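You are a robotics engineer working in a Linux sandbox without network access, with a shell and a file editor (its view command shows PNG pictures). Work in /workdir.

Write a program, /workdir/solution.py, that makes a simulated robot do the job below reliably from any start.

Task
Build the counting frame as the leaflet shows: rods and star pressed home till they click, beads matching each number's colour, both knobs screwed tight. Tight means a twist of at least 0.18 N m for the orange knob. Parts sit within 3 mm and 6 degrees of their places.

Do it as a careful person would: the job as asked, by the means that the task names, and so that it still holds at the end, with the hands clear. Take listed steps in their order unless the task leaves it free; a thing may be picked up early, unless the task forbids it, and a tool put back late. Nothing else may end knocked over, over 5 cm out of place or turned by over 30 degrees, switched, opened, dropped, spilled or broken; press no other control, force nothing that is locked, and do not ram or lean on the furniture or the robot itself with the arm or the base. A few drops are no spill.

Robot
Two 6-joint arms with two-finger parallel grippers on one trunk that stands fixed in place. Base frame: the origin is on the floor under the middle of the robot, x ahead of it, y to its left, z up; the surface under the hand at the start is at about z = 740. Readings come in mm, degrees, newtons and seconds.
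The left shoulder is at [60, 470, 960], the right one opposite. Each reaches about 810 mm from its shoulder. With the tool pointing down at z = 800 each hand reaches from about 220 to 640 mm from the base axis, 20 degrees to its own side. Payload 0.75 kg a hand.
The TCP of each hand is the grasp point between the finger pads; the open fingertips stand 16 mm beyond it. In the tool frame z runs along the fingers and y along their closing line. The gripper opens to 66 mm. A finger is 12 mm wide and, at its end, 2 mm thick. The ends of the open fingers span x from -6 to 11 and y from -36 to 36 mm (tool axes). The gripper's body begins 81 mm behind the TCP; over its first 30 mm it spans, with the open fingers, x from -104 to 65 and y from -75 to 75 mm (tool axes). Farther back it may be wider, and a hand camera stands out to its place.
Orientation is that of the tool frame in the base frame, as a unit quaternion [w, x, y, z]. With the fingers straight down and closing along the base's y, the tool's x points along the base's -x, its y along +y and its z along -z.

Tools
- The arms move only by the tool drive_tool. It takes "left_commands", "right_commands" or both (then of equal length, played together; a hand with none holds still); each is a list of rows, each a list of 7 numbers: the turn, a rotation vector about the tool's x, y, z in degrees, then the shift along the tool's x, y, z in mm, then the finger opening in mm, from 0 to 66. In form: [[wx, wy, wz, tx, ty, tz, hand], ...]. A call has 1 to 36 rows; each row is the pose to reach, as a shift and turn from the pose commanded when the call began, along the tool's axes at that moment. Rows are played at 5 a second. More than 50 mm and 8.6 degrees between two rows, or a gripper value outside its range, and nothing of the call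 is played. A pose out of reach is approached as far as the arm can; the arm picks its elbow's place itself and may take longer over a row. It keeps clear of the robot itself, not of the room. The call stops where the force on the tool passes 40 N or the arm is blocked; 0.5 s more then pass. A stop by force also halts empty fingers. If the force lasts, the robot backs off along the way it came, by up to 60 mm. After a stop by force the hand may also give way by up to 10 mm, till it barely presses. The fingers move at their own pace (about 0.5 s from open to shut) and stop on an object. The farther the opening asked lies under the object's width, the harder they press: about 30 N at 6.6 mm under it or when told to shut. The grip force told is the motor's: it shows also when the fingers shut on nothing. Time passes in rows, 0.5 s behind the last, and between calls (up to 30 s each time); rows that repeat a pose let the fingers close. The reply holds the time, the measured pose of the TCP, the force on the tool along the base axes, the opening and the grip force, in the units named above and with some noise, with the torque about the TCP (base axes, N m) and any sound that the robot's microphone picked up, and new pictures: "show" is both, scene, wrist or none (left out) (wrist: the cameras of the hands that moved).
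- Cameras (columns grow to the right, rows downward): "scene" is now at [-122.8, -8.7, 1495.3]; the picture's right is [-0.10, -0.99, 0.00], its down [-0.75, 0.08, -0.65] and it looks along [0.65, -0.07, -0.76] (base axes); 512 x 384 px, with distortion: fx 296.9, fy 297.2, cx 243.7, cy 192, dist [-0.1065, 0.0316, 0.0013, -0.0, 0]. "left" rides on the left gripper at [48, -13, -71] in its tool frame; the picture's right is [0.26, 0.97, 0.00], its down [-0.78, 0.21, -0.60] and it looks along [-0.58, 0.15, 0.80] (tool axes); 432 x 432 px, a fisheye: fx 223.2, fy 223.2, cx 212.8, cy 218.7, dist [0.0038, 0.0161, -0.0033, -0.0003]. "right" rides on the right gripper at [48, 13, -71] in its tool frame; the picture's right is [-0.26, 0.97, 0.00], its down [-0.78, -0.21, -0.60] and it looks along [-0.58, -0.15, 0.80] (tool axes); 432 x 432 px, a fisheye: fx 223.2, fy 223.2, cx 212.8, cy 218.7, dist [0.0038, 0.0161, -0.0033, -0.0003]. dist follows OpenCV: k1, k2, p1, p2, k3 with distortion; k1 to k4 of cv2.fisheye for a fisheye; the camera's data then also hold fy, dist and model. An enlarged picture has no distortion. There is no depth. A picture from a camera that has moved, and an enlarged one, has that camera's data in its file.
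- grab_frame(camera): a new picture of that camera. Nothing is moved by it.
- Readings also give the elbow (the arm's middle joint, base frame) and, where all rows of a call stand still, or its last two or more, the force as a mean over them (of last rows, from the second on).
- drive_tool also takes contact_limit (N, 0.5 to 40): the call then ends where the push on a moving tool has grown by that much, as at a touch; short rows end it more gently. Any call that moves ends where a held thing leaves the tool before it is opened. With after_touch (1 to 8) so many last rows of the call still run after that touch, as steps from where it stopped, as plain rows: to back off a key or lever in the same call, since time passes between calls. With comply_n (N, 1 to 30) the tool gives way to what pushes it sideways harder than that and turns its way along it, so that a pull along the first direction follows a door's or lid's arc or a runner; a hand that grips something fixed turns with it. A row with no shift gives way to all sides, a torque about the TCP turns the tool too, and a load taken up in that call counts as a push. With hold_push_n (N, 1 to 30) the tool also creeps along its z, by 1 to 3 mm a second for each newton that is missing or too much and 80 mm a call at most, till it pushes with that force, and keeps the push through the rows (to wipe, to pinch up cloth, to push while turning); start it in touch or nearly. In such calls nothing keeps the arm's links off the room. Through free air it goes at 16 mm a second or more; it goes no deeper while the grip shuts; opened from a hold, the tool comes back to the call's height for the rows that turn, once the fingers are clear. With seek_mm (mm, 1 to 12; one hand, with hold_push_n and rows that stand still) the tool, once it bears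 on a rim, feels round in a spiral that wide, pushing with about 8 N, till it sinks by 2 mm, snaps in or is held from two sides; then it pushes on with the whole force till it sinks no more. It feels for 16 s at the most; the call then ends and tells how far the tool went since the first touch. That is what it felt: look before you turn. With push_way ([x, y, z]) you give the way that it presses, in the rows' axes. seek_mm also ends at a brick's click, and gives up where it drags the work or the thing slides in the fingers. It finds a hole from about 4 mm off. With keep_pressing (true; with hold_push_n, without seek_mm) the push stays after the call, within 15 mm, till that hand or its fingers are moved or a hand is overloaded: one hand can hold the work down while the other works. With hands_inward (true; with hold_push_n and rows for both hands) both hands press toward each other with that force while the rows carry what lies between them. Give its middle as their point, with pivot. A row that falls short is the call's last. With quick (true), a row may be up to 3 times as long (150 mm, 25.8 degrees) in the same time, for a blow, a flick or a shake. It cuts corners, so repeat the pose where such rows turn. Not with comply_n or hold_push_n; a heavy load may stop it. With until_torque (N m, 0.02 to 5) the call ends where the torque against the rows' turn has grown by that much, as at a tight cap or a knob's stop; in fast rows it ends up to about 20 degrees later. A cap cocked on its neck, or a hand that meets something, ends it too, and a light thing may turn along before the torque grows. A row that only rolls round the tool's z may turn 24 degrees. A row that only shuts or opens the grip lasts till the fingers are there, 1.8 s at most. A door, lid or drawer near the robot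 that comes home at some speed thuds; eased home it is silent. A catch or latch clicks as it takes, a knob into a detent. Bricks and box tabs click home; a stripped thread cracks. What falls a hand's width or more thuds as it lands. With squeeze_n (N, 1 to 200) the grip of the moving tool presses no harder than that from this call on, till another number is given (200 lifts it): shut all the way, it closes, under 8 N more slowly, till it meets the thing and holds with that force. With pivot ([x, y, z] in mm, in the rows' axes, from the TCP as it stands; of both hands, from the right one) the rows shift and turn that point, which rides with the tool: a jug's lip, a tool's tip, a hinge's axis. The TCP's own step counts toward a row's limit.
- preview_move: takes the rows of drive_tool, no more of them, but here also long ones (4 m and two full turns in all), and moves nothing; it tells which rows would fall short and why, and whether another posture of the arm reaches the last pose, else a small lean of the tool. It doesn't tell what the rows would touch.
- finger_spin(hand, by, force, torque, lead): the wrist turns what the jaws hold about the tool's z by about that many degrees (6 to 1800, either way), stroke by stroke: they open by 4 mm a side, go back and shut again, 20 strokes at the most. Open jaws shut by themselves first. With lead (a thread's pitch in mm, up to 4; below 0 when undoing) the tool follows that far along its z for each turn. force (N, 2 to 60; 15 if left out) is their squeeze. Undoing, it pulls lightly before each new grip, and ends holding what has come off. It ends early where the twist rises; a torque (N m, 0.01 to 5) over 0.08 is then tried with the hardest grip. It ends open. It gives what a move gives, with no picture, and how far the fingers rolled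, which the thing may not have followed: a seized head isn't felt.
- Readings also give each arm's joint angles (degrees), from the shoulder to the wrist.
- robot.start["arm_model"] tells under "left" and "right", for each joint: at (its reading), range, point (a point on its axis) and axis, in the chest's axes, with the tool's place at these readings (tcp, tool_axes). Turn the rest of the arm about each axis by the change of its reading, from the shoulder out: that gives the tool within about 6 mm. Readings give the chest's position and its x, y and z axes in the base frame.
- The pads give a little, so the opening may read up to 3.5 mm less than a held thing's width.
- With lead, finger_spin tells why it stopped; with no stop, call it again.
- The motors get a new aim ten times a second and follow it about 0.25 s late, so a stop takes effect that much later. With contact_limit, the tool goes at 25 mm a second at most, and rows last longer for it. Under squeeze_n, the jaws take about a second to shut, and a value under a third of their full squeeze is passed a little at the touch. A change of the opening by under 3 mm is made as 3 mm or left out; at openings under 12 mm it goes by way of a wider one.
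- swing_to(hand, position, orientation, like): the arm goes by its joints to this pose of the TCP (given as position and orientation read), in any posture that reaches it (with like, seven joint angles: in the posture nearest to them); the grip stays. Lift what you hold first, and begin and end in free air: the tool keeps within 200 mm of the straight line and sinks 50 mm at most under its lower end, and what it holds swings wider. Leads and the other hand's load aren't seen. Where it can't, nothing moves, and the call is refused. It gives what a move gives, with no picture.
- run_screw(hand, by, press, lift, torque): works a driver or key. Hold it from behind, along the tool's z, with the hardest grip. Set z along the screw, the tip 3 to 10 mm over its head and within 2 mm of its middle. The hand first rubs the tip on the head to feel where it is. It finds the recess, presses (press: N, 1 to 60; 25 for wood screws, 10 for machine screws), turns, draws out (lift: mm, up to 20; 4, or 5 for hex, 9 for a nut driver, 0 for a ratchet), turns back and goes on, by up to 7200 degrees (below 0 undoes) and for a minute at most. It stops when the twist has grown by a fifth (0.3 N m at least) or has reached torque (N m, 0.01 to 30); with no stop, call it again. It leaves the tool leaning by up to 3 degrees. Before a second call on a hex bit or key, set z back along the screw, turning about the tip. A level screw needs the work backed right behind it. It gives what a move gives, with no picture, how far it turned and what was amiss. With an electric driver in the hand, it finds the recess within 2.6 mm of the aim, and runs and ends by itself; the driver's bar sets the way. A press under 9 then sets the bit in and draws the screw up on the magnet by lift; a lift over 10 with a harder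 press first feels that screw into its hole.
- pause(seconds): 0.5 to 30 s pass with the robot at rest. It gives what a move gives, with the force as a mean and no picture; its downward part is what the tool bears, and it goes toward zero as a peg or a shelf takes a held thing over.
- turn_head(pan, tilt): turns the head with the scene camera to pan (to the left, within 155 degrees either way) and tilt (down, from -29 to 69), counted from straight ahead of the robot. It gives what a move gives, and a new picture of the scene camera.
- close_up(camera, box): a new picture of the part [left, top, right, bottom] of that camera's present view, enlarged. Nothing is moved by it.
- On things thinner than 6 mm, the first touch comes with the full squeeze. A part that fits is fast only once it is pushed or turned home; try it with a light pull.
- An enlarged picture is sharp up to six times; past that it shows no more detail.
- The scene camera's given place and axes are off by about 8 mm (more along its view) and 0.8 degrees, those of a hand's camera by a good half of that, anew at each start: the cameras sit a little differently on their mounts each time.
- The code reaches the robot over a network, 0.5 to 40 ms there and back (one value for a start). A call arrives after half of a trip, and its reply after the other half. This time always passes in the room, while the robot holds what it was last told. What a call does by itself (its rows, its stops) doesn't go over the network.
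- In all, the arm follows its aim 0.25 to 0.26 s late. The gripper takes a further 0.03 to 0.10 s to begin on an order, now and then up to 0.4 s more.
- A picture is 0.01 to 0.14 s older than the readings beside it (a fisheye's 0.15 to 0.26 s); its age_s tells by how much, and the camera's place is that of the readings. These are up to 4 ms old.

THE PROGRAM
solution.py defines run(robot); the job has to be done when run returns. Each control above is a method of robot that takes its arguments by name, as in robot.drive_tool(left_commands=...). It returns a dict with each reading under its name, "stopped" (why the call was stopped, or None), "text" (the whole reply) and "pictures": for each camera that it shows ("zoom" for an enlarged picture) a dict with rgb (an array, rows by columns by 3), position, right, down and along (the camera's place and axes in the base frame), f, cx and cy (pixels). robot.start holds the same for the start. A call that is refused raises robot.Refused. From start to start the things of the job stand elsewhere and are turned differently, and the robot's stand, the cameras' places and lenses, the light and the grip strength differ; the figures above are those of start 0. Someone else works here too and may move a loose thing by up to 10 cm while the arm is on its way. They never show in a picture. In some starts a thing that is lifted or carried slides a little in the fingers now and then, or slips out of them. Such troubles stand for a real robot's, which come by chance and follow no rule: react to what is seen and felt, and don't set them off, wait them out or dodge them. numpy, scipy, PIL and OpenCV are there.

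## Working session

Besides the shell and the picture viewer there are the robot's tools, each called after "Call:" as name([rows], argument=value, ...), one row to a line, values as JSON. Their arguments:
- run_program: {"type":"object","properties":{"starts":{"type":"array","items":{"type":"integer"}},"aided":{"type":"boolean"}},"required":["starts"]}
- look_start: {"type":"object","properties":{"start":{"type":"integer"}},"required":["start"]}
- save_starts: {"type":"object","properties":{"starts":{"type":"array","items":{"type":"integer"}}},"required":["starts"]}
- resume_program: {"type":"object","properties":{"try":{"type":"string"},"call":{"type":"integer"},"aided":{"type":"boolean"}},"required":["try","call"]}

Start 0 reads:
clock: 0.0
left_position: [320.4, 151.8, 1041.3]
left_orientation: [-0.003, 0.0, 1.0, 0.003]
left_ft_force: [0.2, -0.6, -0.1]
left_moment: [0.0, -0.04, -0.01]
left_opening: 66.0
left_grasp_force: 0.1
left_joint angles: [50.7, 10.5, 0.0, 80.1, 0.0, 90.0, 50.6]
left_elbow: [130.9, 383.1, 1243.9]
right_position: [275.2, -92.1, 1065.0]
right_orientation: [-0.002, -0.002, 1.0, -0.005]
right_ft_force: [0.2, -0.1, 0.2]
right_moment: [0.0, 0.0, 0.0]
right_opening: 66.0
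right_grasp_force: 0.0
right_joint angles: [60.3, 15.7, 0.0, 68.1, 0.0, 96.8, 60.1]
right_elbow: [129.0, -349.1, 1233.0]
chest position: [-0.1, -0.0, 960.0]
chest axes: [[1.0, 0.0004, 0.0], [-0.0004, 1.0, 0.0], [0.0, 0.0, 1.0]]
head pan, tilt: [-5.8, 49.2]
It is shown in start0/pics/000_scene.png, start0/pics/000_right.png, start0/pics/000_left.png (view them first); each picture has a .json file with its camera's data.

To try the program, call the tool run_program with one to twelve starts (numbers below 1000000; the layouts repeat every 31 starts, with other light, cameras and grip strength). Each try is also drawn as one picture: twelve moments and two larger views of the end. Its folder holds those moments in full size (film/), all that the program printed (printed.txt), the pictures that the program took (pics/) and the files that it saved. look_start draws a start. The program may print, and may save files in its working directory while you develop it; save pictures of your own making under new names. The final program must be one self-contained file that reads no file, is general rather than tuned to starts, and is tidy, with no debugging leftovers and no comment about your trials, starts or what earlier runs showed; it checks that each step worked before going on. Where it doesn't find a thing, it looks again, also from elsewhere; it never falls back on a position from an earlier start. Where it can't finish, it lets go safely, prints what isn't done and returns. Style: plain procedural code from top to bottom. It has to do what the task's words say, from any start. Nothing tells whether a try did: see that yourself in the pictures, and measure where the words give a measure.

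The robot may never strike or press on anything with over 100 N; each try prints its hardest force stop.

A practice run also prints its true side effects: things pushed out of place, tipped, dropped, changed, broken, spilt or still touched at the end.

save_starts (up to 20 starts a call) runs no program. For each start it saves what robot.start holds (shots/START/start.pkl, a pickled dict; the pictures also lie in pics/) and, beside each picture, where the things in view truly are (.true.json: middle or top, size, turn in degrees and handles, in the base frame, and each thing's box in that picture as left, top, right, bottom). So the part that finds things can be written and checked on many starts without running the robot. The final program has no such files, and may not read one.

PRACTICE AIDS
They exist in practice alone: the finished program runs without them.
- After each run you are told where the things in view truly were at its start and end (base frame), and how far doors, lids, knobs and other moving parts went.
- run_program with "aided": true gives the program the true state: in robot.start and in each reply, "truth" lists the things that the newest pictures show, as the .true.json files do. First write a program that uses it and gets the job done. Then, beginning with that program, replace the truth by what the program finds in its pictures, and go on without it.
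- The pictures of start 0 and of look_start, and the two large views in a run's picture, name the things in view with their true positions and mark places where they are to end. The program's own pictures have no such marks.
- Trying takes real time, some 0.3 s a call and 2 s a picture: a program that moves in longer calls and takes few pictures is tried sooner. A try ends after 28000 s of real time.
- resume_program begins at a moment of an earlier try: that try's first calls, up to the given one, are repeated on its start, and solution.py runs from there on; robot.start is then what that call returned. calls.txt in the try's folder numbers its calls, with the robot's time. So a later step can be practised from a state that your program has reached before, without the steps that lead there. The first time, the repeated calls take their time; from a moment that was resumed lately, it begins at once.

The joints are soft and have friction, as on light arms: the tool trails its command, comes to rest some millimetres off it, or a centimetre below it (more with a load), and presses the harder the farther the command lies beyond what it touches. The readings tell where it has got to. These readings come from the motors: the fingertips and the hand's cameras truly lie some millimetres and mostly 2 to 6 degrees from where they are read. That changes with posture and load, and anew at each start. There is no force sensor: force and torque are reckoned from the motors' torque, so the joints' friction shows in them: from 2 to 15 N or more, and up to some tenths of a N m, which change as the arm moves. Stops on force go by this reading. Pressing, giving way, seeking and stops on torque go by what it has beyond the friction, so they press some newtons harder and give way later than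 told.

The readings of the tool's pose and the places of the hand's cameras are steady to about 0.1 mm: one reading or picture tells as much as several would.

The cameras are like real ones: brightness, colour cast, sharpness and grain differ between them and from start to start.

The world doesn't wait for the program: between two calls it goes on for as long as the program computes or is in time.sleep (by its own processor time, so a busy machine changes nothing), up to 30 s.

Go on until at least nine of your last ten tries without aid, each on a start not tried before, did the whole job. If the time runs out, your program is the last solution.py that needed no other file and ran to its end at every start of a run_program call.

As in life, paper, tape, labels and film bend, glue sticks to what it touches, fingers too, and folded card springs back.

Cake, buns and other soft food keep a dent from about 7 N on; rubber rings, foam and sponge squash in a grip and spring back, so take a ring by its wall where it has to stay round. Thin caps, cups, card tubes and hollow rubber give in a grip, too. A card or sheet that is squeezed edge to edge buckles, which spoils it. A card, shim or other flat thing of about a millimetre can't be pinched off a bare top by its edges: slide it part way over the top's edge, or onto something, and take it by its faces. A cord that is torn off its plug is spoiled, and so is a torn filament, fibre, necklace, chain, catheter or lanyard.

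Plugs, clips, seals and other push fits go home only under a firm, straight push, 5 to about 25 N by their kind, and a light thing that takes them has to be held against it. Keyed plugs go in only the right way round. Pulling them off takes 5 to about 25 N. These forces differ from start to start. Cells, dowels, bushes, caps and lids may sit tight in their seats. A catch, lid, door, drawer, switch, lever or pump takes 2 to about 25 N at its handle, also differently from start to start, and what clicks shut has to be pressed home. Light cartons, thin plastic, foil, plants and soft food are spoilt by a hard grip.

```bash
cd /workdir; ls -laR . | head -50; cat start0/pics/*.json; nproc; free -g; python3 -c "import cv2, scipy, numpy; print(cv2.__version__, scipy.__version__, numpy.__version__)"
```

```text
.:
total 16
drwxr-xr-x  4 agent agent 4096 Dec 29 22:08 .
drwxr-xr-x 22 root  root  4096 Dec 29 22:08 ..
drwxr-xr-x  2 agent agent 4096 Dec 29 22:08 pics
drwxr-xr-x  3 agent agent 4096 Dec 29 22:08 start0

./pics:
total 8
drwxr-xr-x 2 agent agent 4096 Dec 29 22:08 .
drwxr-xr-x 4 agent agent 4096 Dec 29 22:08 ..

./start0:
total 12
drwxr-xr-x 3 agent agent 4096 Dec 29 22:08 .
drwxr-xr-x 4 agent agent 4096 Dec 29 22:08 ..
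drwxr-xr-x 2 agent agent 4096 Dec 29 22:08 pics

./start0/pics:
total 780
drwxr-xr-x 2 agent agent   4096 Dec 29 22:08 .
drwxr-xr-x 3 agent agent   4096 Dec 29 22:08 ..
-rw-r--r-- 1 agent agent    273 Jan  1  1970 000_left.json
-rw-r--r-- 1 agent agent 265225 Jan  1  1970 000_left.png
-rw-r--r-- 1 agent agent    275 Jan  1  1970 000_right.json
-rw-r--r-- 1 agent agent 257504 Jan  1  1970 000_right.png
-rw-r--r-- 1 agent agent    273 Jan  1  1970 000_scene.json
-rw-r--r-- 1 agent agent 252365 Jan  1  1970 000_scene.png
{"position": [271.8, 139.1, 1112.9], "right": [-0.2539, 0.9673, 0.0082], "down": [0.7795, 0.1996, 0.5938], "along": [0.5728, 0.1572, -0.8045], "f": 223.2, "cx": 212.8, "cy": 218.7, "fy": 223.2, "dist": [0.0038, 0.0161, -0.0033, -0.0003], "model": "fisheye", "age_s": 0.229}{"position": [227.6, -79.6, 1137.1], "right": [0.2553, 0.9668, -0.0112], "down": [0.7787, -0.1987, 0.5951], "along": [0.5732, -0.1606, -0.8035], "f": 223.2, "cx": 212.8, "cy": 218.7, "fy": 223.2, "dist": [0.0038, 0.0161, -0.0033, -0.0003], "model": "fisheye", "age_s": 0.213}{"position": [-122.8, -8.7, 1495.3], "right": [-0.1014, -0.9948, 0.0], "down": [-0.7528, 0.0767, -0.6537], "along": [0.6504, -0.0663, -0.7567], "f": 296.9, "cx": 243.7, "cy": 192.0, "fy": 297.2, "dist": [-0.1065, 0.0316, 0.0013, -0.0, 0], "model": "radial", "age_s": 0.081}2
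               total        used        free      shared  buff/cache   available
Mem:               3           0           3           0           0           3
Swap:              0           0           0
4.12.0 1.16.1 2.3.5
```

View /workdir/start0/pics/000_scene.png

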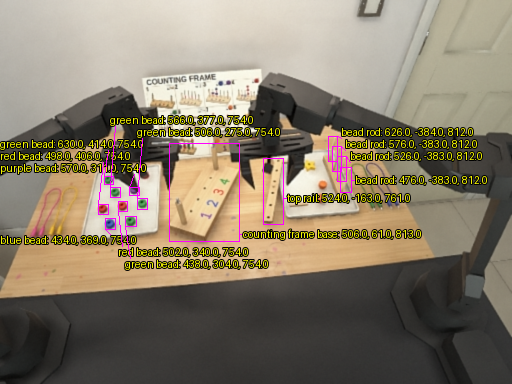

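View /workdir/start0/pics/000_right.png

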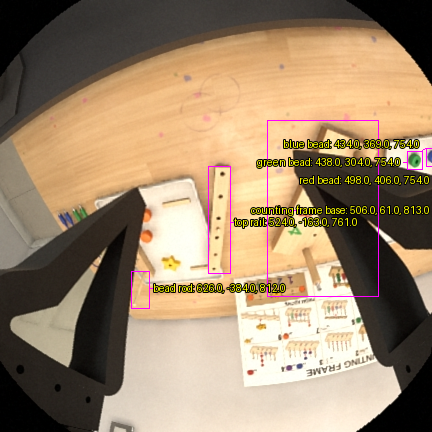

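View /workdir/start0/pics/000_left.png

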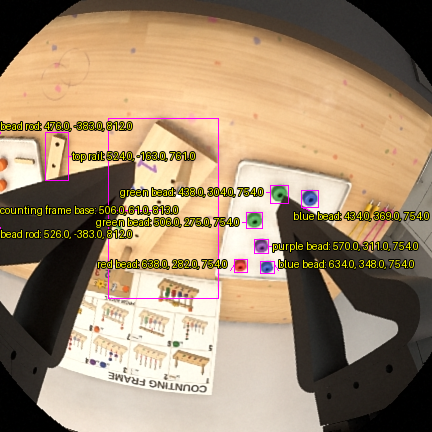

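Call:
save_starts(starts=[0,1,2,3,4,5,6,7,8,9,10,11,12,13,14,15,16,17,18,19])

```text
shots/0: start.pkl, pics/000_scene.true.json, pics/000_right.true.json, pics/000_left.true.json
shots/1: start.pkl, pics/000_scene.true.json, pics/000_right.true.json, pics/000_left.true.json
shots/2: start.pkl, pics/000_scene.true.json, pics/000_right.true.json, pics/000_left.true.json
shots/3: start.pkl, pics/000_scene.true.json, pics/000_right.true.json, pics/000_left.true.json
shots/4: start.pkl, pics/000_scene.true.json, pics/000_right.true.json, pics/000_left.true.json
shots/5: start.pkl, pics/000_scene.true.json, pics/000_right.true.json, pics/000_left.true.json
shots/6: start.pkl, pics/000_scene.true.json, pics/000_right.true.json, pics/000_left.true.json
shots/7: start.pkl, pics/000_scene.true.json, pics/000_right.true.json, pics/000_left.true.json
shots/8: start.pkl, pics/000_scene.true.json, pics/000_right.true.json, pics/000_left.true.json
shots/9: start.pkl, pics/000_scene.true.json, pics/000_right.true.json, pics/000_left.true.json
shots/10: start.pkl, pics/000_scene.true.json, pics/000_right.true.json, pics/000_left.true.json
shots/11: start.pkl, pics/000_scene.true.json, pics/000_right.true.json, pics/000_left.true.json
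shots/12: start.pkl, pics/000_scene.true.json, pics/000_right.true.json, pics/000_left.true.json
shots/13: start.pkl, pics/000_scene.true.json, pics/000_right.true.json, pics/000_left.true.json
shots/14: start.pkl, pics/000_scene.true.json, pics/000_right.true.json, pics/000_left.true.json
shots/15: start.pkl, pics/000_scene.true.json, pics/000_right.true.json, pics/000_left.true.json
shots/16: start.pkl, pics/000_scene.true.json, pics/000_right.true.json, pics/000_left.true.json
shots/17: start.pkl, pics/000_scene.true.json, pics/000_right.true.json, pics/000_left.true.json
shots/18: start.pkl, pics/000_scene.true.json, pics/000_right.true.json, pics/000_left.true.json
shots/19: start.pkl, pics/000_scene.true.json, pics/000_right.true.json, pics/000_left.true.json
```

Call:
look_start(start=1)

```text
clock: 0.0
left_position: [313.5, 165.4, 1064.3]
left_orientation: [-0.003, 0.001, 1.0, 0.005]
left_ft_force: [-0.6, -0.3, 0.0]
left_moment: [0.0, 0.01, 0.0]
left_opening: 66.0
left_grasp_force: 0.1
left_joint angles: [50.2, 7.7, 0.0, 79.5, 0.0, 93.5, 50.1]
left_elbow: [123.9, 394.1, 1249.0]
right_position: [262.9, -122.2, 1087.1]
right_orientation: [-0.002, 0.0, 1.0, -0.006]
right_ft_force: [0.8, -0.9, -0.7]
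right_moment: [-0.02, -0.01, -0.01]
right_opening: 66.0
right_grasp_force: 0.0
right_joint angles: [59.8, 9.4, 0.0, 72.8, -0.1, 98.5, 59.7]
right_elbow: [113.9, -376.9, 1246.0]
chest position: [0.0, -0.1, 959.9]
chest axes: [[1.0, 0.0, 0.0], [0.0, 1.0, 0.0], [0.0, 0.0, 1.0]]
head pan, tilt: [0.4, 47.7]
pictures: runs/002_start1/pics/000_scene.png, runs/002_start1/pics/000_right.png, runs/002_start1/pics/000_left.png
```

```bash
cd /workdir; cat shots/0/pics/000_scene.true.json; echo; python3 -c "
import pickle
s=pickle.load(open('shots/0/start.pkl','rb'))
for k,v in s.items():
    if k=='pictures':
        for c,p in v.items(): print(c,{a:(b if a!='rgb' else b.shape) for a,b in p.items()})
    else: print(k,':',v)
"
```

```text
{"time_s": 0.0, "things": [{"name": "counting frame base", "centre": [506.0, 61.0, 813.0], "size": [290.0, 120.0, 147.0], "yaw": -25.0, "tilt": 0, "foot_top_z": [740.0, 887.0], "box": [169, 143, 239, 241]}, {"name": "purple bead", "centre": [570.0, 311.0, 754.0], "size": [30.0, 30.0, 18.0], "yaw": -87.0, "tilt": 0, "foot_top_z": [745.0, 763.0], "box": [129, 187, 139, 195]}, {"name": "blue bead", "centre": [434.0, 369.0, 754.0], "size": [30.0, 30.0, 18.0], "yaw": -87.0, "tilt": 0, "foot_top_z": [745.0, 763.0], "box": [105, 218, 115, 229]}, {"name": "blue bead", "centre": [634.0, 348.0, 754.0], "size": [30.0, 30.0, 18.0], "yaw": -87.0, "tilt": 0, "foot_top_z": [745.0, 763.0]}, {"name": "red bead", "centre": [502.0, 340.0, 754.0], "size": [30.0, 30.0, 18.0], "yaw": -87.0, "tilt": 0, "foot_top_z": [745.0, 763.0], "box": [118, 201, 127, 211]}, {"name": "red bead", "centre": [638.0, 282.0, 754.0], "size": [30.0, 30.0, 18.0], "yaw": -87.0, "tilt": 0, "foot_top_z": [745.0, 763.0]}, {"name": "red bead", "centre": [498.0, 406.0, 754.0], "size": [30.0, 30.0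, 18.0], "yaw": -87.0, "tilt": 0, "foot_top_z": [745.0, 763.0], "box": [98, 204, 108, 214]}, {"name": "green bead", "centre": [438.0, 304.0, 754.0], "size": [30.0, 30.0, 18.0], "yaw": -87.0, "tilt": 0, "foot_top_z": [745.0, 763.0], "box": [125, 216, 136, 226]}, {"name": "green bead", "centre": [630.0, 414.0, 754.0], "size": [30.0, 30.0, 18.0], "yaw": -87.0, "tilt": 0, "foot_top_z": [745.0, 763.0], "box": [104, 176, 113, 184]}, {"name": "green bead", "centre": [506.0, 275.0, 754.0], "size": [30.0, 30.0, 18.0], "yaw": -87.0, "tilt": 0, "foot_top_z": [745.0, 763.0], "box": [137, 198, 147, 209]}, {"name": "green bead", "centre": [566.0, 377.0, 754.0], "size": [30.0, 30.0, 18.0], "yaw": -87.0, "tilt": 0, "foot_top_z": [745.0, 763.0], "box": [110, 187, 120, 197]}, {"name": "top rail", "centre": [524.0, -163.0, 761.0], "size": [270.0, 28.0, 21.0], "yaw": -17.0, "tilt": 12, "foot_top_z": [740.0, 782.0], "box": [263, 158, 283, 224]}, {"name": "bead rod", "centre": [476.0, -383.0, 812.0], "size": [8.0, 8.0, 126.0], "yaw": -90.0, "tilt": 0, "foot_top_z": [749.0, 875.0], "box": [340, 167, 351, 192]}, {"name": "bead rod", "centre": [526.0, -383.0, 812.0], "size": [8.0, 8.0, 126.0], "yaw": -90.0, "tilt": 0, "foot_top_z": [749.0, 875.0], "box": [337, 156, 346, 181]}, {"name": "bead rod", "centre": [576.0, -383.0, 812.0], "size": [8.0, 8.0, 126.0], "yaw": -90.0, "tilt": 0, "foot_top_z": [749.0, 875.0], "box": [332, 146, 341, 171]}, {"name": "bead rod", "centre": [626.0, -384.0, 812.0], "size": [8.0, 8.0, 126.0], "yaw": -90.0, "tilt": 0, "foot_top_z": [749.0, 875.0], "box": [328, 136, 337, 161]}]}
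stopped : None
text : clock: 0.0
left_position: [320.4, 151.8, 1041.3]
left_orientation: [-0.003, 0.0, 1.0, 0.003]
left_ft_force: [0.2, -0.6, -0.1]
left_moment: [0.0, -0.04, -0.01]
left_opening: 66.0
left_grasp_force: 0.1
left_joint angles: [50.7, 10.5, 0.0, 80.1, 0.0, 90.0, 50.6]
left_elbow: [130.9, 383.1, 1243.9]
right_position: [275.2, -92.1, 1065.0]
right_orientation: [-0.002, -0.002, 1.0, -0.005]
right_ft_force: [0.2, -0.1, 0.2]
right_moment: [0.0, 0.0, 0.0]
right_opening: 66.0
right_grasp_force: 0.0
right_joint angles: [60.3, 15.7, 0.0, 68.1, 0.0, 96.8, 60.1]
right_elbow: [129.0, -349.1, 1233.0]
chest position: [-0.1, -0.0, 960.0]
chest axes: [[1.0, 0.0004, 0.0], [-0.0004, 1.0, 0.0], [0.0, 0.0, 1.0]]
head pan, tilt: [-5.8, 49.2]
clock : 0.0
left_position : [320.4, 151.8, 1041.3]
left_orientation : [-0.003, 0.0, 1.0, 0.003]
left_ft_force : [0.2, -0.6, -0.1]
left_moment : [0.0, -0.04, -0.01]
left_opening : 66.0
left_grasp_force : 0.1
left_joint angles : [50.7, 10.5, 0.0, 80.1, 0.0, 90.0, 50.6]
left_elbow : [130.9, 383.1, 1243.9]
right_position : [275.2, -92.1, 1065.0]
right_orientation : [-0.002, -0.002, 1.0, -0.005]
right_ft_force : [0.2, -0.1, 0.2]
right_moment : [0.0, 0.0, 0.0]
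right_opening : 66.0
right_grasp_force : 0.0
right_joint angles : [60.3, 15.7, 0.0, 68.1, 0.0, 96.8, 60.1]
right_elbow : [129.0, -349.1, 1233.0]
chest position : [-0.1, -0.0, 960.0]
chest axes : [[1.0, 0.0004, 0.0], [-0.0004, 1.0, 0.0], [0.0, 0.0, 1.0]]
head pan, tilt : [-5.8, 49.2]
scene {'position': array([-122.8,   -8.7, 1495.3]), 'right': array([-0.1014, -0.9948,  0.    ]), 'down': array([-0.7528,  0.0767, -0.6537]), 'along': array([ 0.6504, -0.0663, -0.7567]), 'f': 296.9, 'cx': 243.7, 'cy': 192.0, 'fy': 297.2, 'dist': array([-0.1065,  0.0316,  0.0013, -0.    ,  0.    ]), 'model': 'radial', 'age_s': 0.081, 'rgb': (384, 512, 3)}
right {'position': array([ 227.6,  -79.6, 1137.1]), 'right': array([ 0.2553,  0.9668, -0.0112]), 'down': array([ 0.7787, -0.1987,  0.5951]), 'along': array([ 0.5732, -0.1606, -0.8035]), 'f': 223.2, 'cx': 212.8, 'cy': 218.7, 'fy': 223.2, 'dist': array([ 0.0038,  0.0161, -0.0033, -0.0003]), 'model': 'fisheye', 'age_s': 0.213, 'rgb': (432, 432, 3)}
left {'position': array([ 271.8,  139.1, 1112.9]), 'right': array([-0.2539,  0.9673,  0.0082]), 'down': array([0.7795, 0.1996, 0.5938]), 'along': array([ 0.5728,  0.1572, -0.8045]), 'f': 223.2, 'cx': 212.8, 'cy': 218.7, 'fy': 223.2, 'dist': array([ 0.0038,  0.0161, -0.0033, -0.0003]), 'model': 'fisheye', 'age_s': 0.229, 'rgb': (432, 432, 3)}
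arm_model : {'left': {'at': [50.7, 10.46, 0.01, 80.14, 0.03, 89.95, 50.63], 'range': [[-175.0, 175.0], [-104.0, 70.0], [0.0, 0.0], [2.0, 178.0], [-175.0, 175.0], [-105.0, 126.0], [-175.0, 175.0]], 'point': [[60.0, 470.0, -48.0], [60.0, 470.0, 0.0], [60.0, 470.0, 0.0], [131.6, 382.5, 284.2], [258.3, 227.8, 282.1], [321.6, 150.4, 281.1], [320.9, 151.2, 176.3]], 'axis': [[0.0, 0.0, -1.0], [0.7738, 0.6334, 0.0], [0.0, 0.0, 0.0], [0.7738, 0.6334, 0.0], [-0.6334, 0.7738, 0.0105], [0.7738, 0.6334, -0.0006], [0.0066, -0.0071, 1.0]], 'slides': [False, False, False, False, False, False, False], 'tcp': [320.4, 151.8, 81.3], 'tool_axes': [[-1.0, 0.0004, 0.0058], [0.0004, 1.0, 0.0071], [-0.0058, 0.0071, -1.0]]}, 'right': {'at': [60.34, 15.74, 0.0, 68.1, 0.01, 96.81, 60.15], 'range': [[-175.0, 175.0], [-104.0, 70.0], [0.0, 0.0], [2.0, 178.0], [-175.0, 175.0], [-105.0, 126.0], [-175.0, 175.0]], 'point': [[60.0, -470.0, -48.1], [60.0, -470.0, 0.0], [60.0, -470.0, 0.0], [128.6, -349.5, 272.6], [227.0, -176.7, 294.0], [276.2, -90.3, 304.8], [275.6, -91.3, 200.0]], 'axis': [[0.0, 0.0, 1.0], [-0.869, 0.4948, 0.0], [0.0, 0.0, 0.0], [-0.869, 0.4948, 0.0], [0.492, 0.864, 0.1072], [-0.869, 0.4948, 0.0002], [-0.0058, -0.0098, -0.9999]], 'slides': [False, False, False, False, False, False, False], 'tcp': [275.1, -92.2, 105.0], 'tool_axes': [[-1.0, -0.0026, 0.005], [-0.0026, 0.9999, -0.0098], [-0.005, -0.0098, -0.9999]]}}
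```

View /workdir/runs/002_start1/pics/000_scene.png

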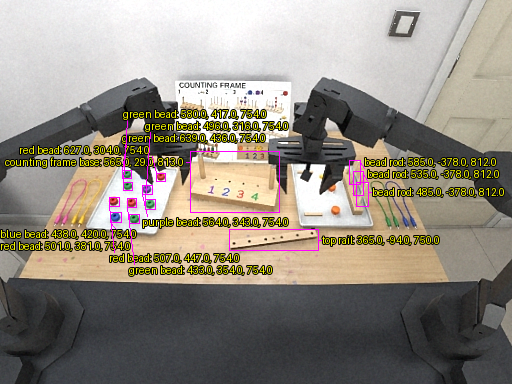

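```bash
cd /workdir; mkdir -p tools view; cat > tools/mont.py <<'E'
import pickle, numpy as np, cv2, sys
ims=[]
for i in range(20):
    s=pickle.load(open(f'shots/{i}/start.pkl','rb'))
    im=s['pictures']['scene']['rgb'][60:300,30:480].copy()
    cv2.putText(im,str(i),(5,20),0,0.7,(255,0,0),2)
    ims.append(im)
for k in range(2):
    r=[np.hstack(ims[k*10+j*2:k*10+j*2+2]) for j in range(5)]
    cv2.imwrite(f'view/m{k}.png',cv2.resize(np.vstack(r)[:,:,::-1],None,fx=1.4,fy=1.4,interpolation=cv2.INTER_CUBIC))
E
python3 tools/mont.py
cat > solution.py <<'E'
import numpy as np
def run(robot):
    r=robot.swing_to(hand="left",position=[250,420,1050],orientation=[0,0,1,0])
    print(r["text"])
    r=robot.swing_to(hand="right",position=[250,-420,1050],orientation=[0,0,1,0])
    print(r["text"])
    r=robot.grab_frame(camera="scene")
    print(r["text"])
    for box in ([130,60,280,172],[135,65,205,118],[195,65,265,118],[135,105,205,158],[195,105,265,158],[160,140,290,245],[280,130,390,225],[70,150,180,245]):
        r=robot.close_up(camera="scene",box=box)
        print(r["text"], {k:(v if k!='rgb' else v.shape) for k,v in r["pictures"]["zoom"].items()})
E
```

```text
(no output)
```

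View /workdir/view/m0.png

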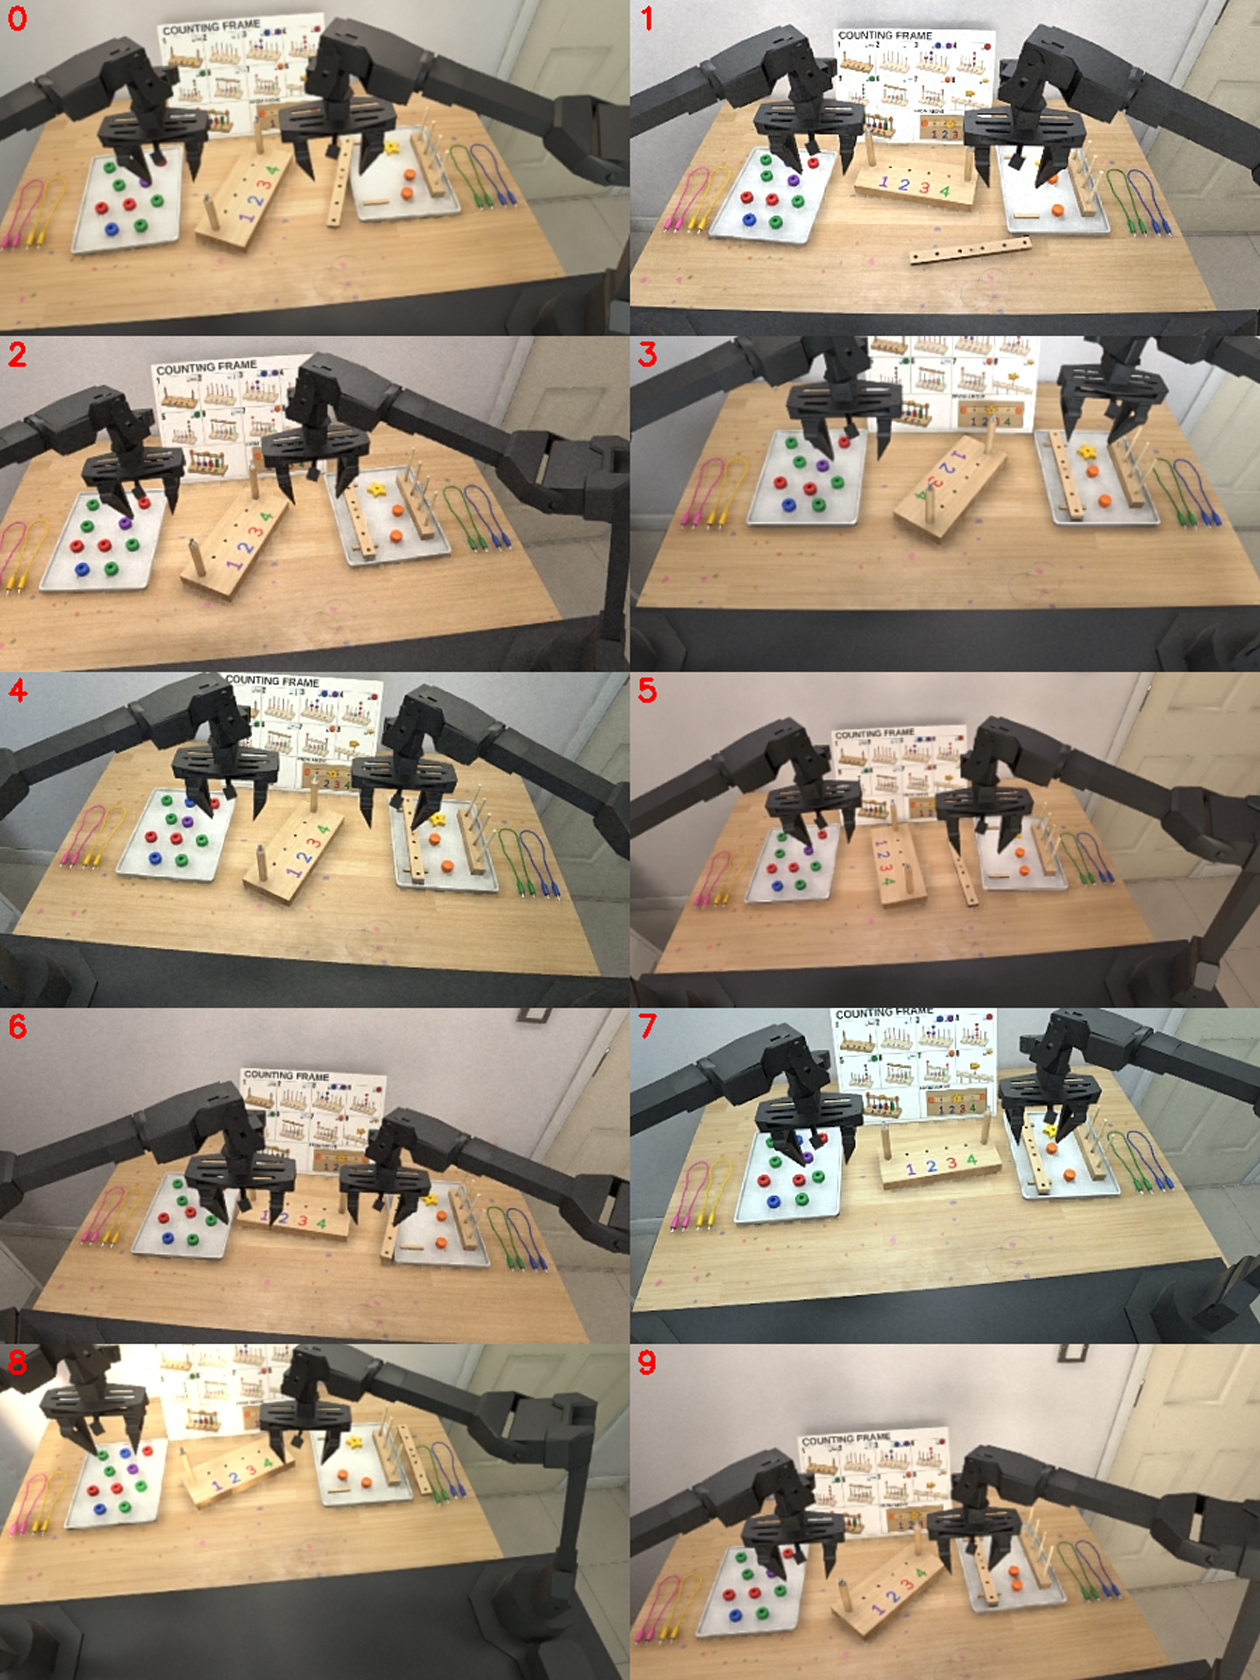

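View /workdir/view/m1.png

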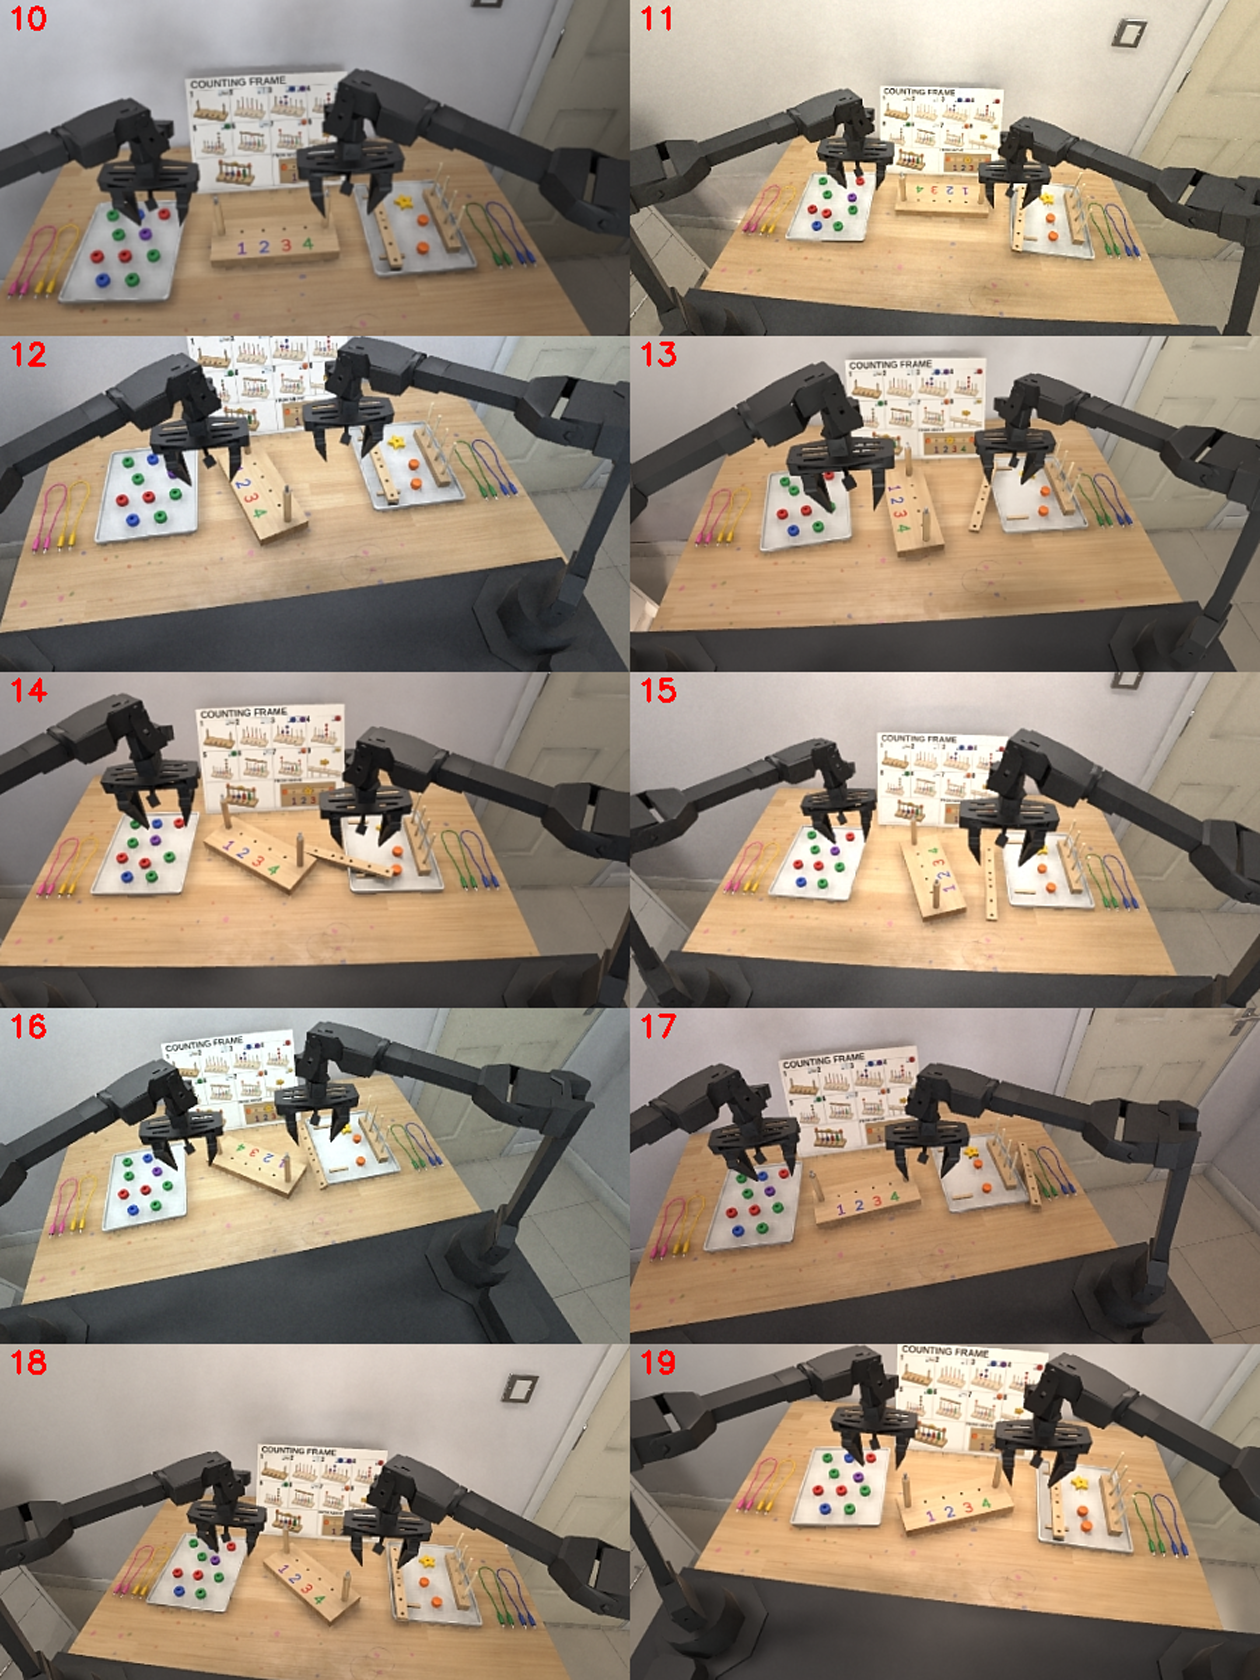

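Call:
run_program(starts=[0], aided=true)

```text
start 0: the program ran to its end; ended at 3 s after 11 calls; force stops 0; side effects: none; picture: runs/003_start0/film.png
truly, at the start (base frame, mm): counting frame base middle [506.0, 61.0, 813.0], turned -25.0 degrees; purple bead middle [570.0, 311.0, 754.0], turned -87.0 degrees; blue bead middle [434.0, 369.0, 754.0], turned -87.0 degrees; blue bead middle [634.0, 348.0, 754.0], turned -87.0 degrees; red bead middle [502.0, 340.0, 754.0], turned -87.0 degrees; red bead middle [638.0, 282.0, 754.0], turned -87.0 degrees; red bead middle [498.0, 406.0, 754.0], turned -87.0 degrees; green bead middle [438.0, 304.0, 754.0], turned -87.0 degrees; green bead middle [630.0, 414.0, 754.0], turned -87.0 degrees; green bead middle [506.0, 275.0, 754.0], turned -87.0 degrees; green bead middle [566.0, 377.0, 754.0], turned -87.0 degrees; top rail middle [524.0, -163.0, 761.0], turned -17.0 degrees; bead rod middle [476.0, -383.0, 812.0], turned -90.0 degrees; bead rod middle [526.0, -383.0, 812.0], turned -90.0 degrees; bead rod middle [576.0, -383.0, 812.0], turned -90.0 degrees; bead rod middle [626.0, -384.0, 812.0], turned -90.0 degrees
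truly, at the end (base frame, mm): counting frame base middle [506.0, 61.0, 813.0], turned -25.0 degrees; purple bead middle [570.0, 311.0, 754.0], turned -87.0 degrees; blue bead middle [434.0, 369.0, 754.0], turned -87.0 degrees; blue bead middle [634.0, 348.0, 754.0], turned -87.0 degrees; red bead middle [502.0, 340.0, 754.0], turned -87.0 degrees; red bead middle [638.0, 282.0, 754.0], turned -87.0 degrees; red bead middle [498.0, 406.0, 754.0], turned -87.0 degrees; green bead middle [438.0, 304.0, 754.0], turned -87.0 degrees; green bead middle [630.0, 414.0, 754.0], turned -87.0 degrees; green bead middle [506.0, 275.0, 754.0], turned -87.0 degrees; green bead middle [566.0, 377.0, 754.0], turned -87.0 degrees; top rail middle [524.0, -163.0, 761.0], turned -17.0 degrees; bead rod middle [476.0, -383.0, 812.0], turned -90.0 degrees; bead rod middle [526.0, -383.0, 812.0], turned -90.0 degrees; bead rod middle [576.0, -383.0, 812.0], turned -90.0 degrees; bead rod middle [626.0, -384.0, 812.0], turned -90.0 degrees
0], [0.0001, 1.0, 0.0], [0.0, 0.0, 1.0]]
head pan, tilt: [-5.8, 49.2]
taken
3.28 times; it has an f, cx and cy of its own {'position': array([-122.8,   -8.6, 1495.3]), 'right': array([-0.1018, -0.9948,  0.    ]), 'down': array([-0.7528,  0.0771, -0.6537]), 'along': array([ 0.6503, -0.0666, -0.7567]), 'f': 974.5, 'cx': 388.5, 'cy': 449.5, 'age_s': 0.095, 'rgb': (384, 512, 3)}
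6.76 times; it has an f, cx and cy of its own {'position': array([-122.8,   -8.6, 1495.3]), 'right': array([-0.1018, -0.9948,  0.    ]), 'down': array([-0.7528,  0.0771, -0.6537]), 'along': array([ 0.6503, -0.0666, -0.7567]), 'f': 2006.3, 'cx': 767.8, 'cy': 887.9, 'age_s': 0.081, 'rgb': (384, 512, 3)}
6.93 times; it has an f, cx and cy of its own {'position': array([-122.8,   -8.6, 1495.3]), 'right': array([-0.1018, -0.9948,  0.    ]), 'down': array([-0.7528,  0.0771, -0.6537]), 'along': array([ 0.6503, -0.0666, -0.7567]), 'f': 2056.9, 'cx': 353.2, 'cy': 900.0, 'age_s': 0.101, 'rgb': (384, 512, 3)}
6.99 times; it has an f, cx and cy of its own {'position': array([-122.8,   -8.6, 1495.3]), 'right': array([-0.1018, -0.9948,  0.    ]), 'down': array([-0.7528,  0.0771, -0.6537]), 'along': array([ 0.6503, -0.0666, -0.7567]), 'f': 2074.2, 'cx': 780.5, 'cy': 622.4, 'age_s': 0.078, 'rgb': (384, 512, 3)}
7.11 times; it has an f, cx and cy of its own {'position': array([-122.8,   -8.6, 1495.3]), 'right': array([-0.1018, -0.9948,  0.    ]), 'down': array([-0.7528,  0.077 , -0.6537]), 'along': array([ 0.6503, -0.0666, -0.7567]), 'f': 2109.9, 'cx': 354.7, 'cy': 625.8, 'age_s': 0.075, 'rgb': (384, 512, 3)}
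3.62 times; it has an f, cx and cy of its own {'position': array([-122.8,   -8.6, 1495.3]), 'right': array([-0.1018, -0.9948,  0.    ]), 'down': array([-0.7528,  0.077 , -0.6537]), 'along': array([ 0.6503, -0.0666, -0.7567]), 'f': 1074.4, 'cx': 324.9, 'cy': 190.4, 'age_s': 0.095, 'rgb': (384, 512, 3)}
3.93 times; it has an f, cx and cy of its own {'position': array([-122.8,   -8.6, 1495.3]), 'right': array([-0.1018, -0.9948,  0.    ]), 'down': array([-0.7528,  0.077 , -0.6537]), 'along': array([ 0.6503, -0.0666, -0.7567]), 'f': 1166.4, 'cx': -111.9, 'cy': 251.3, 'age_s': 0.081, 'rgb': (384, 512, 3)}
3.90 times; it has an f, cx and cy of its own {'position': array([-122.8,   -8.6, 1495.3]), 'right': array([-0.1018, -0.9948,  0.    ]), 'down': array([-0.7528,  0.077 , -0.6537]), 'along': array([ 0.6503, -0.0666, -0.7567]), 'f': 1156.5, 'cx': 731.9, 'cy': 170.1, 'age_s': 0.101, 'rgb': (384, 512, 3)}
```

```bash
cd /workdir; ls -R runs/003_start0 | head -60; cat runs/003_start0/calls.txt; head -50 runs/003_start0/printed.txt; cat > tools/grid.py <<'E'
import sys, cv2, numpy as np
out=sys.argv[1]; cols=int(sys.argv[2]); sc=float(sys.argv[3]); fs=sys.argv[4:]
ims=[cv2.imread(f) for f in fs]
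H=max(i.shape[0] for i in ims); W=max(i.shape[1] for i in ims)
t=[]
for f,i in zip(fs,ims):
    c=np.zeros((H,W,3),np.uint8); c[:i.shape[0],:i.shape[1]]=i
    c=cv2.resize(c,None,fx=sc,fy=sc,interpolation=cv2.INTER_CUBIC if sc>1 else cv2.INTER_AREA)
    cv2.putText(c,f.split('/')[-1][:-4],(3,14),0,0.5,(0,0,0),3); cv2.putText(c,f.split('/')[-1][:-4],(3,14),0,0.5,(0,255,255),1)
    t.append(c)
while len(t)%cols: t.append(np.zeros_like(t[0]))
cv2.imwrite(out,np.vstack([np.hstack(t[i:i+cols]) for i in range(0,len(t),cols)]))
E
ls runs/003_start0/pics/*zoom*.png | head -8 > /tmp/z; python3 tools/grid.py view/a.png 2 1.6 $(sed -n 2,5p /tmp/z); python3 tools/grid.py view/b.png 2 1.6 $(sed -n '1p;6,8p' /tmp/z)
```

```text
runs/003_start0:
calls.txt
film
film.png
pics
printed.txt
solution.py

runs/003_start0/film:
00_0s.png
01_0s.png
02_0s.png
03_3s.png
04_3s.png
05_3s.png
06_3s.png
07_3s.png
08_3s.png
09_3s.png
10_3s.png
11_3s.png

runs/003_start0/pics:
000_left.json
000_left.png
000_right.json
000_right.png
000_scene.json
000_scene.png
003_scene.json
003_scene.png
004_zoom.json
004_zoom.png
005_zoom.json
005_zoom.png
006_zoom.json
006_zoom.png
007_zoom.json
007_zoom.png
008_zoom.json
008_zoom.png
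009_zoom.json
009_zoom.png
010_zoom.json
010_zoom.png
011_zoom.json
011_zoom.png
1 1.5 s swing_to
2 3.3 s swing_to
3 3.3 s grab_frame
4 3.3 s close_up
5 3.3 s close_up
6 3.4 s close_up
7 3.4 s close_up
8 3.4 s close_up
9 3.4 s close_up
10 3.4 s close_up
11 3.5 s close_up
clock: 1.5
left_position: [252.5, 418.3, 1046.2]
left_orientation: [-0.006, 0.0, 1.0, 0.002]
left_ft_force: [3.3, -1.2, 0.8]
left_moment: [-0.01, -0.05, -0.02]
left_opening: 66.0
left_grasp_force: 0.1
left_joint angles: [15.0, -29.9, 0.0, 120.6, 0.0, 90.0, 14.9]
left_elbow: [-35.0, 495.0, 1250.1]
right_position: [275.1, -92.3, 1065.1]
right_orientation: [-0.002, -0.001, 1.0, -0.005]
right_ft_force: [-0.6, -1.3, -0.4]
right_moment: [0.08, -0.01, 0.0]
right_opening: 66.0
right_grasp_force: 0.1
right_joint angles: [60.3, 15.7, 0.0, 68.1, 0.0, 96.9, 60.1]
right_elbow: [129.0, -349.1, 1233.0]
chest position: [-0.1, -0.0, 960.0]
chest axes: [[1.0, 0.0001, 0.0], [-0.0001, 1.0, 0.0], [0.0, 0.0, 1.0]]
head pan, tilt: [-5.8, 49.2]
clock: 3.3
left_position: [252.3, 419.0, 1045.9]
left_orientation: [-0.006, 0.0, 1.0, 0.002]
left_ft_force: [3.8, -1.6, 0.4]
left_moment: [-0.03, -0.08, 0.01]
left_opening: 66.0
left_grasp_force: 0.0
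left_joint angles: [14.9, -30.0, 0.0, 120.8, 0.0, 90.0, 14.8]
left_elbow: [-35.0, 495.0, 1250.1]
right_position: [251.1, -419.3, 1046.6]
right_orientation: [-0.012, 0.002, 1.0, -0.004]
right_ft_force: [3.5, 0.4, 1.8]
right_moment: [-0.08, 0.06, -0.03]
right_opening: 66.0
right_grasp_force: 0.1
right_joint angles: [14.9, -29.7, 0.0, 120.4, 0.0, 90.8, 15.1]
right_elbow: [-33.9, -495.0, 1249.9]
chest position: [-0.1, -0.0, 960.0]
chest axes: [[1.0, -0.0001, 0.0], [0.0001, 1.0, 0.0], [0.0, 0.0, 1.0]]
head pan, tilt: [-5.8, 49.2]
taken
3.28 times; it has an f, cx and cy of its own {'position': array([-122.8,   -8.6, 1495.3]), 'right': array([-0.1018, -0.9948,  0.    ]), 'down': array([-0.7528,  0.0771, -0.6537]), 'along': array([ 0.6503, -0.0666, -0.7567]), 'f': 974.5, 'cx': 388.5, 'cy': 449.5, 'age_s': 0.095, 'rgb': (384, 512, 3)}
6.76 times; it has an f, cx and cy of its own {'position': array([-122.8,   -8.6, 1495.3]), 'right': array([-0.1018, -0.9948,  0.    ]), 'down': array([-0.7528,  0.0771, -0.6537]), 'along': array([ 0.6503, -0.0666, -0.7567]), 'f': 2006.3, 'cx': 767.8, 'cy': 887.9, 'age_s': 0.081, 'rgb': (384, 512, 3)}
6.93 times; it has an f, cx and cy of its own {'position': array([-122.8,   -8.6, 1495.3]), 'right': array([-0.1018, -0.9948,  0.    ]), 'down': array([-0.7528,  0.0771, -0.6537]), 'along': array([ 0.6503, -0.0666, -0.7567]), 'f': 2056.9, 'cx': 353.2, 'cy': 900.0, 'age_s': 0.101, 'rgb': (384, 512, 3)}
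6.99 times; it has an f, cx and cy of its own {'position': array([-122.8,   -8.6, 1495.3]), 'right': array([-0.1018, -0.9948,  0.    ]), 'down': array([-0.7528,  0.0771, -0.6537]), 'along': array([ 0.6503, -0.0666, -0.7567]), 'f': 2074.2, 'cx': 780.5, 'cy': 622.4, 'age_s': 0.078, 'rgb': (384, 512, 3)}
7.11 times; it has an f, cx and cy of its own {'position': array([-122.8,   -8.6, 1495.3]), 'right': array([-0.1018, -0.9948,  0.    ]), 'down': array([-0.7528,  0.077 , -0.6537]), 'along': array([ 0.6503, -0.0666, -0.7567]), 'f': 2109.9, 'cx': 354.7, 'cy': 625.8, 'age_s': 0.075, 'rgb': (384, 512, 3)}
3.62 times; it has an f, cx and cy of its own {'position': array([-122.8,   -8.6, 1495.3]), 'right': array([-0.1018, -0.9948,  0.    ]), 'down': array([-0.7528,  0.077 , -0.6537]), 'along': array([ 0.6503, -0.0666, -0.7567]), 'f': 1074.4, 'cx': 324.9, 'cy': 190.4, 'age_s': 0.095, 'rgb': (384, 512, 3)}
3.93 times; it has an f, cx and cy of its own {'position': array([-122.8,   -8.6, 1495.3]), 'right': array([-0.1018, -0.9948,  0.    ]), 'down': array([-0.7528,  0.077 , -0.6537]), 'along': array([ 0.6503, -0.0666, -0.7567]), 'f': 1166.4, 'cx': -111.9, 'cy': 251.3, 'age_s': 0.081, 'rgb': (384, 512, 3)}
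3.90 times; it has an f, cx and cy of its own {'position': array([-122.8,   -8.6, 1495.3]), 'right': array([-0.1018, -0.9948,  0.    ]), 'down': array([-0.7528,  0.077 , -0.6537]), 'along': array([ 0.6503, -0.0666, -0.7567]), 'f': 1156.5, 'cx': 731.9, 'cy': 170.1, 'age_s': 0.101, 'rgb': (384, 512, 3)}
```

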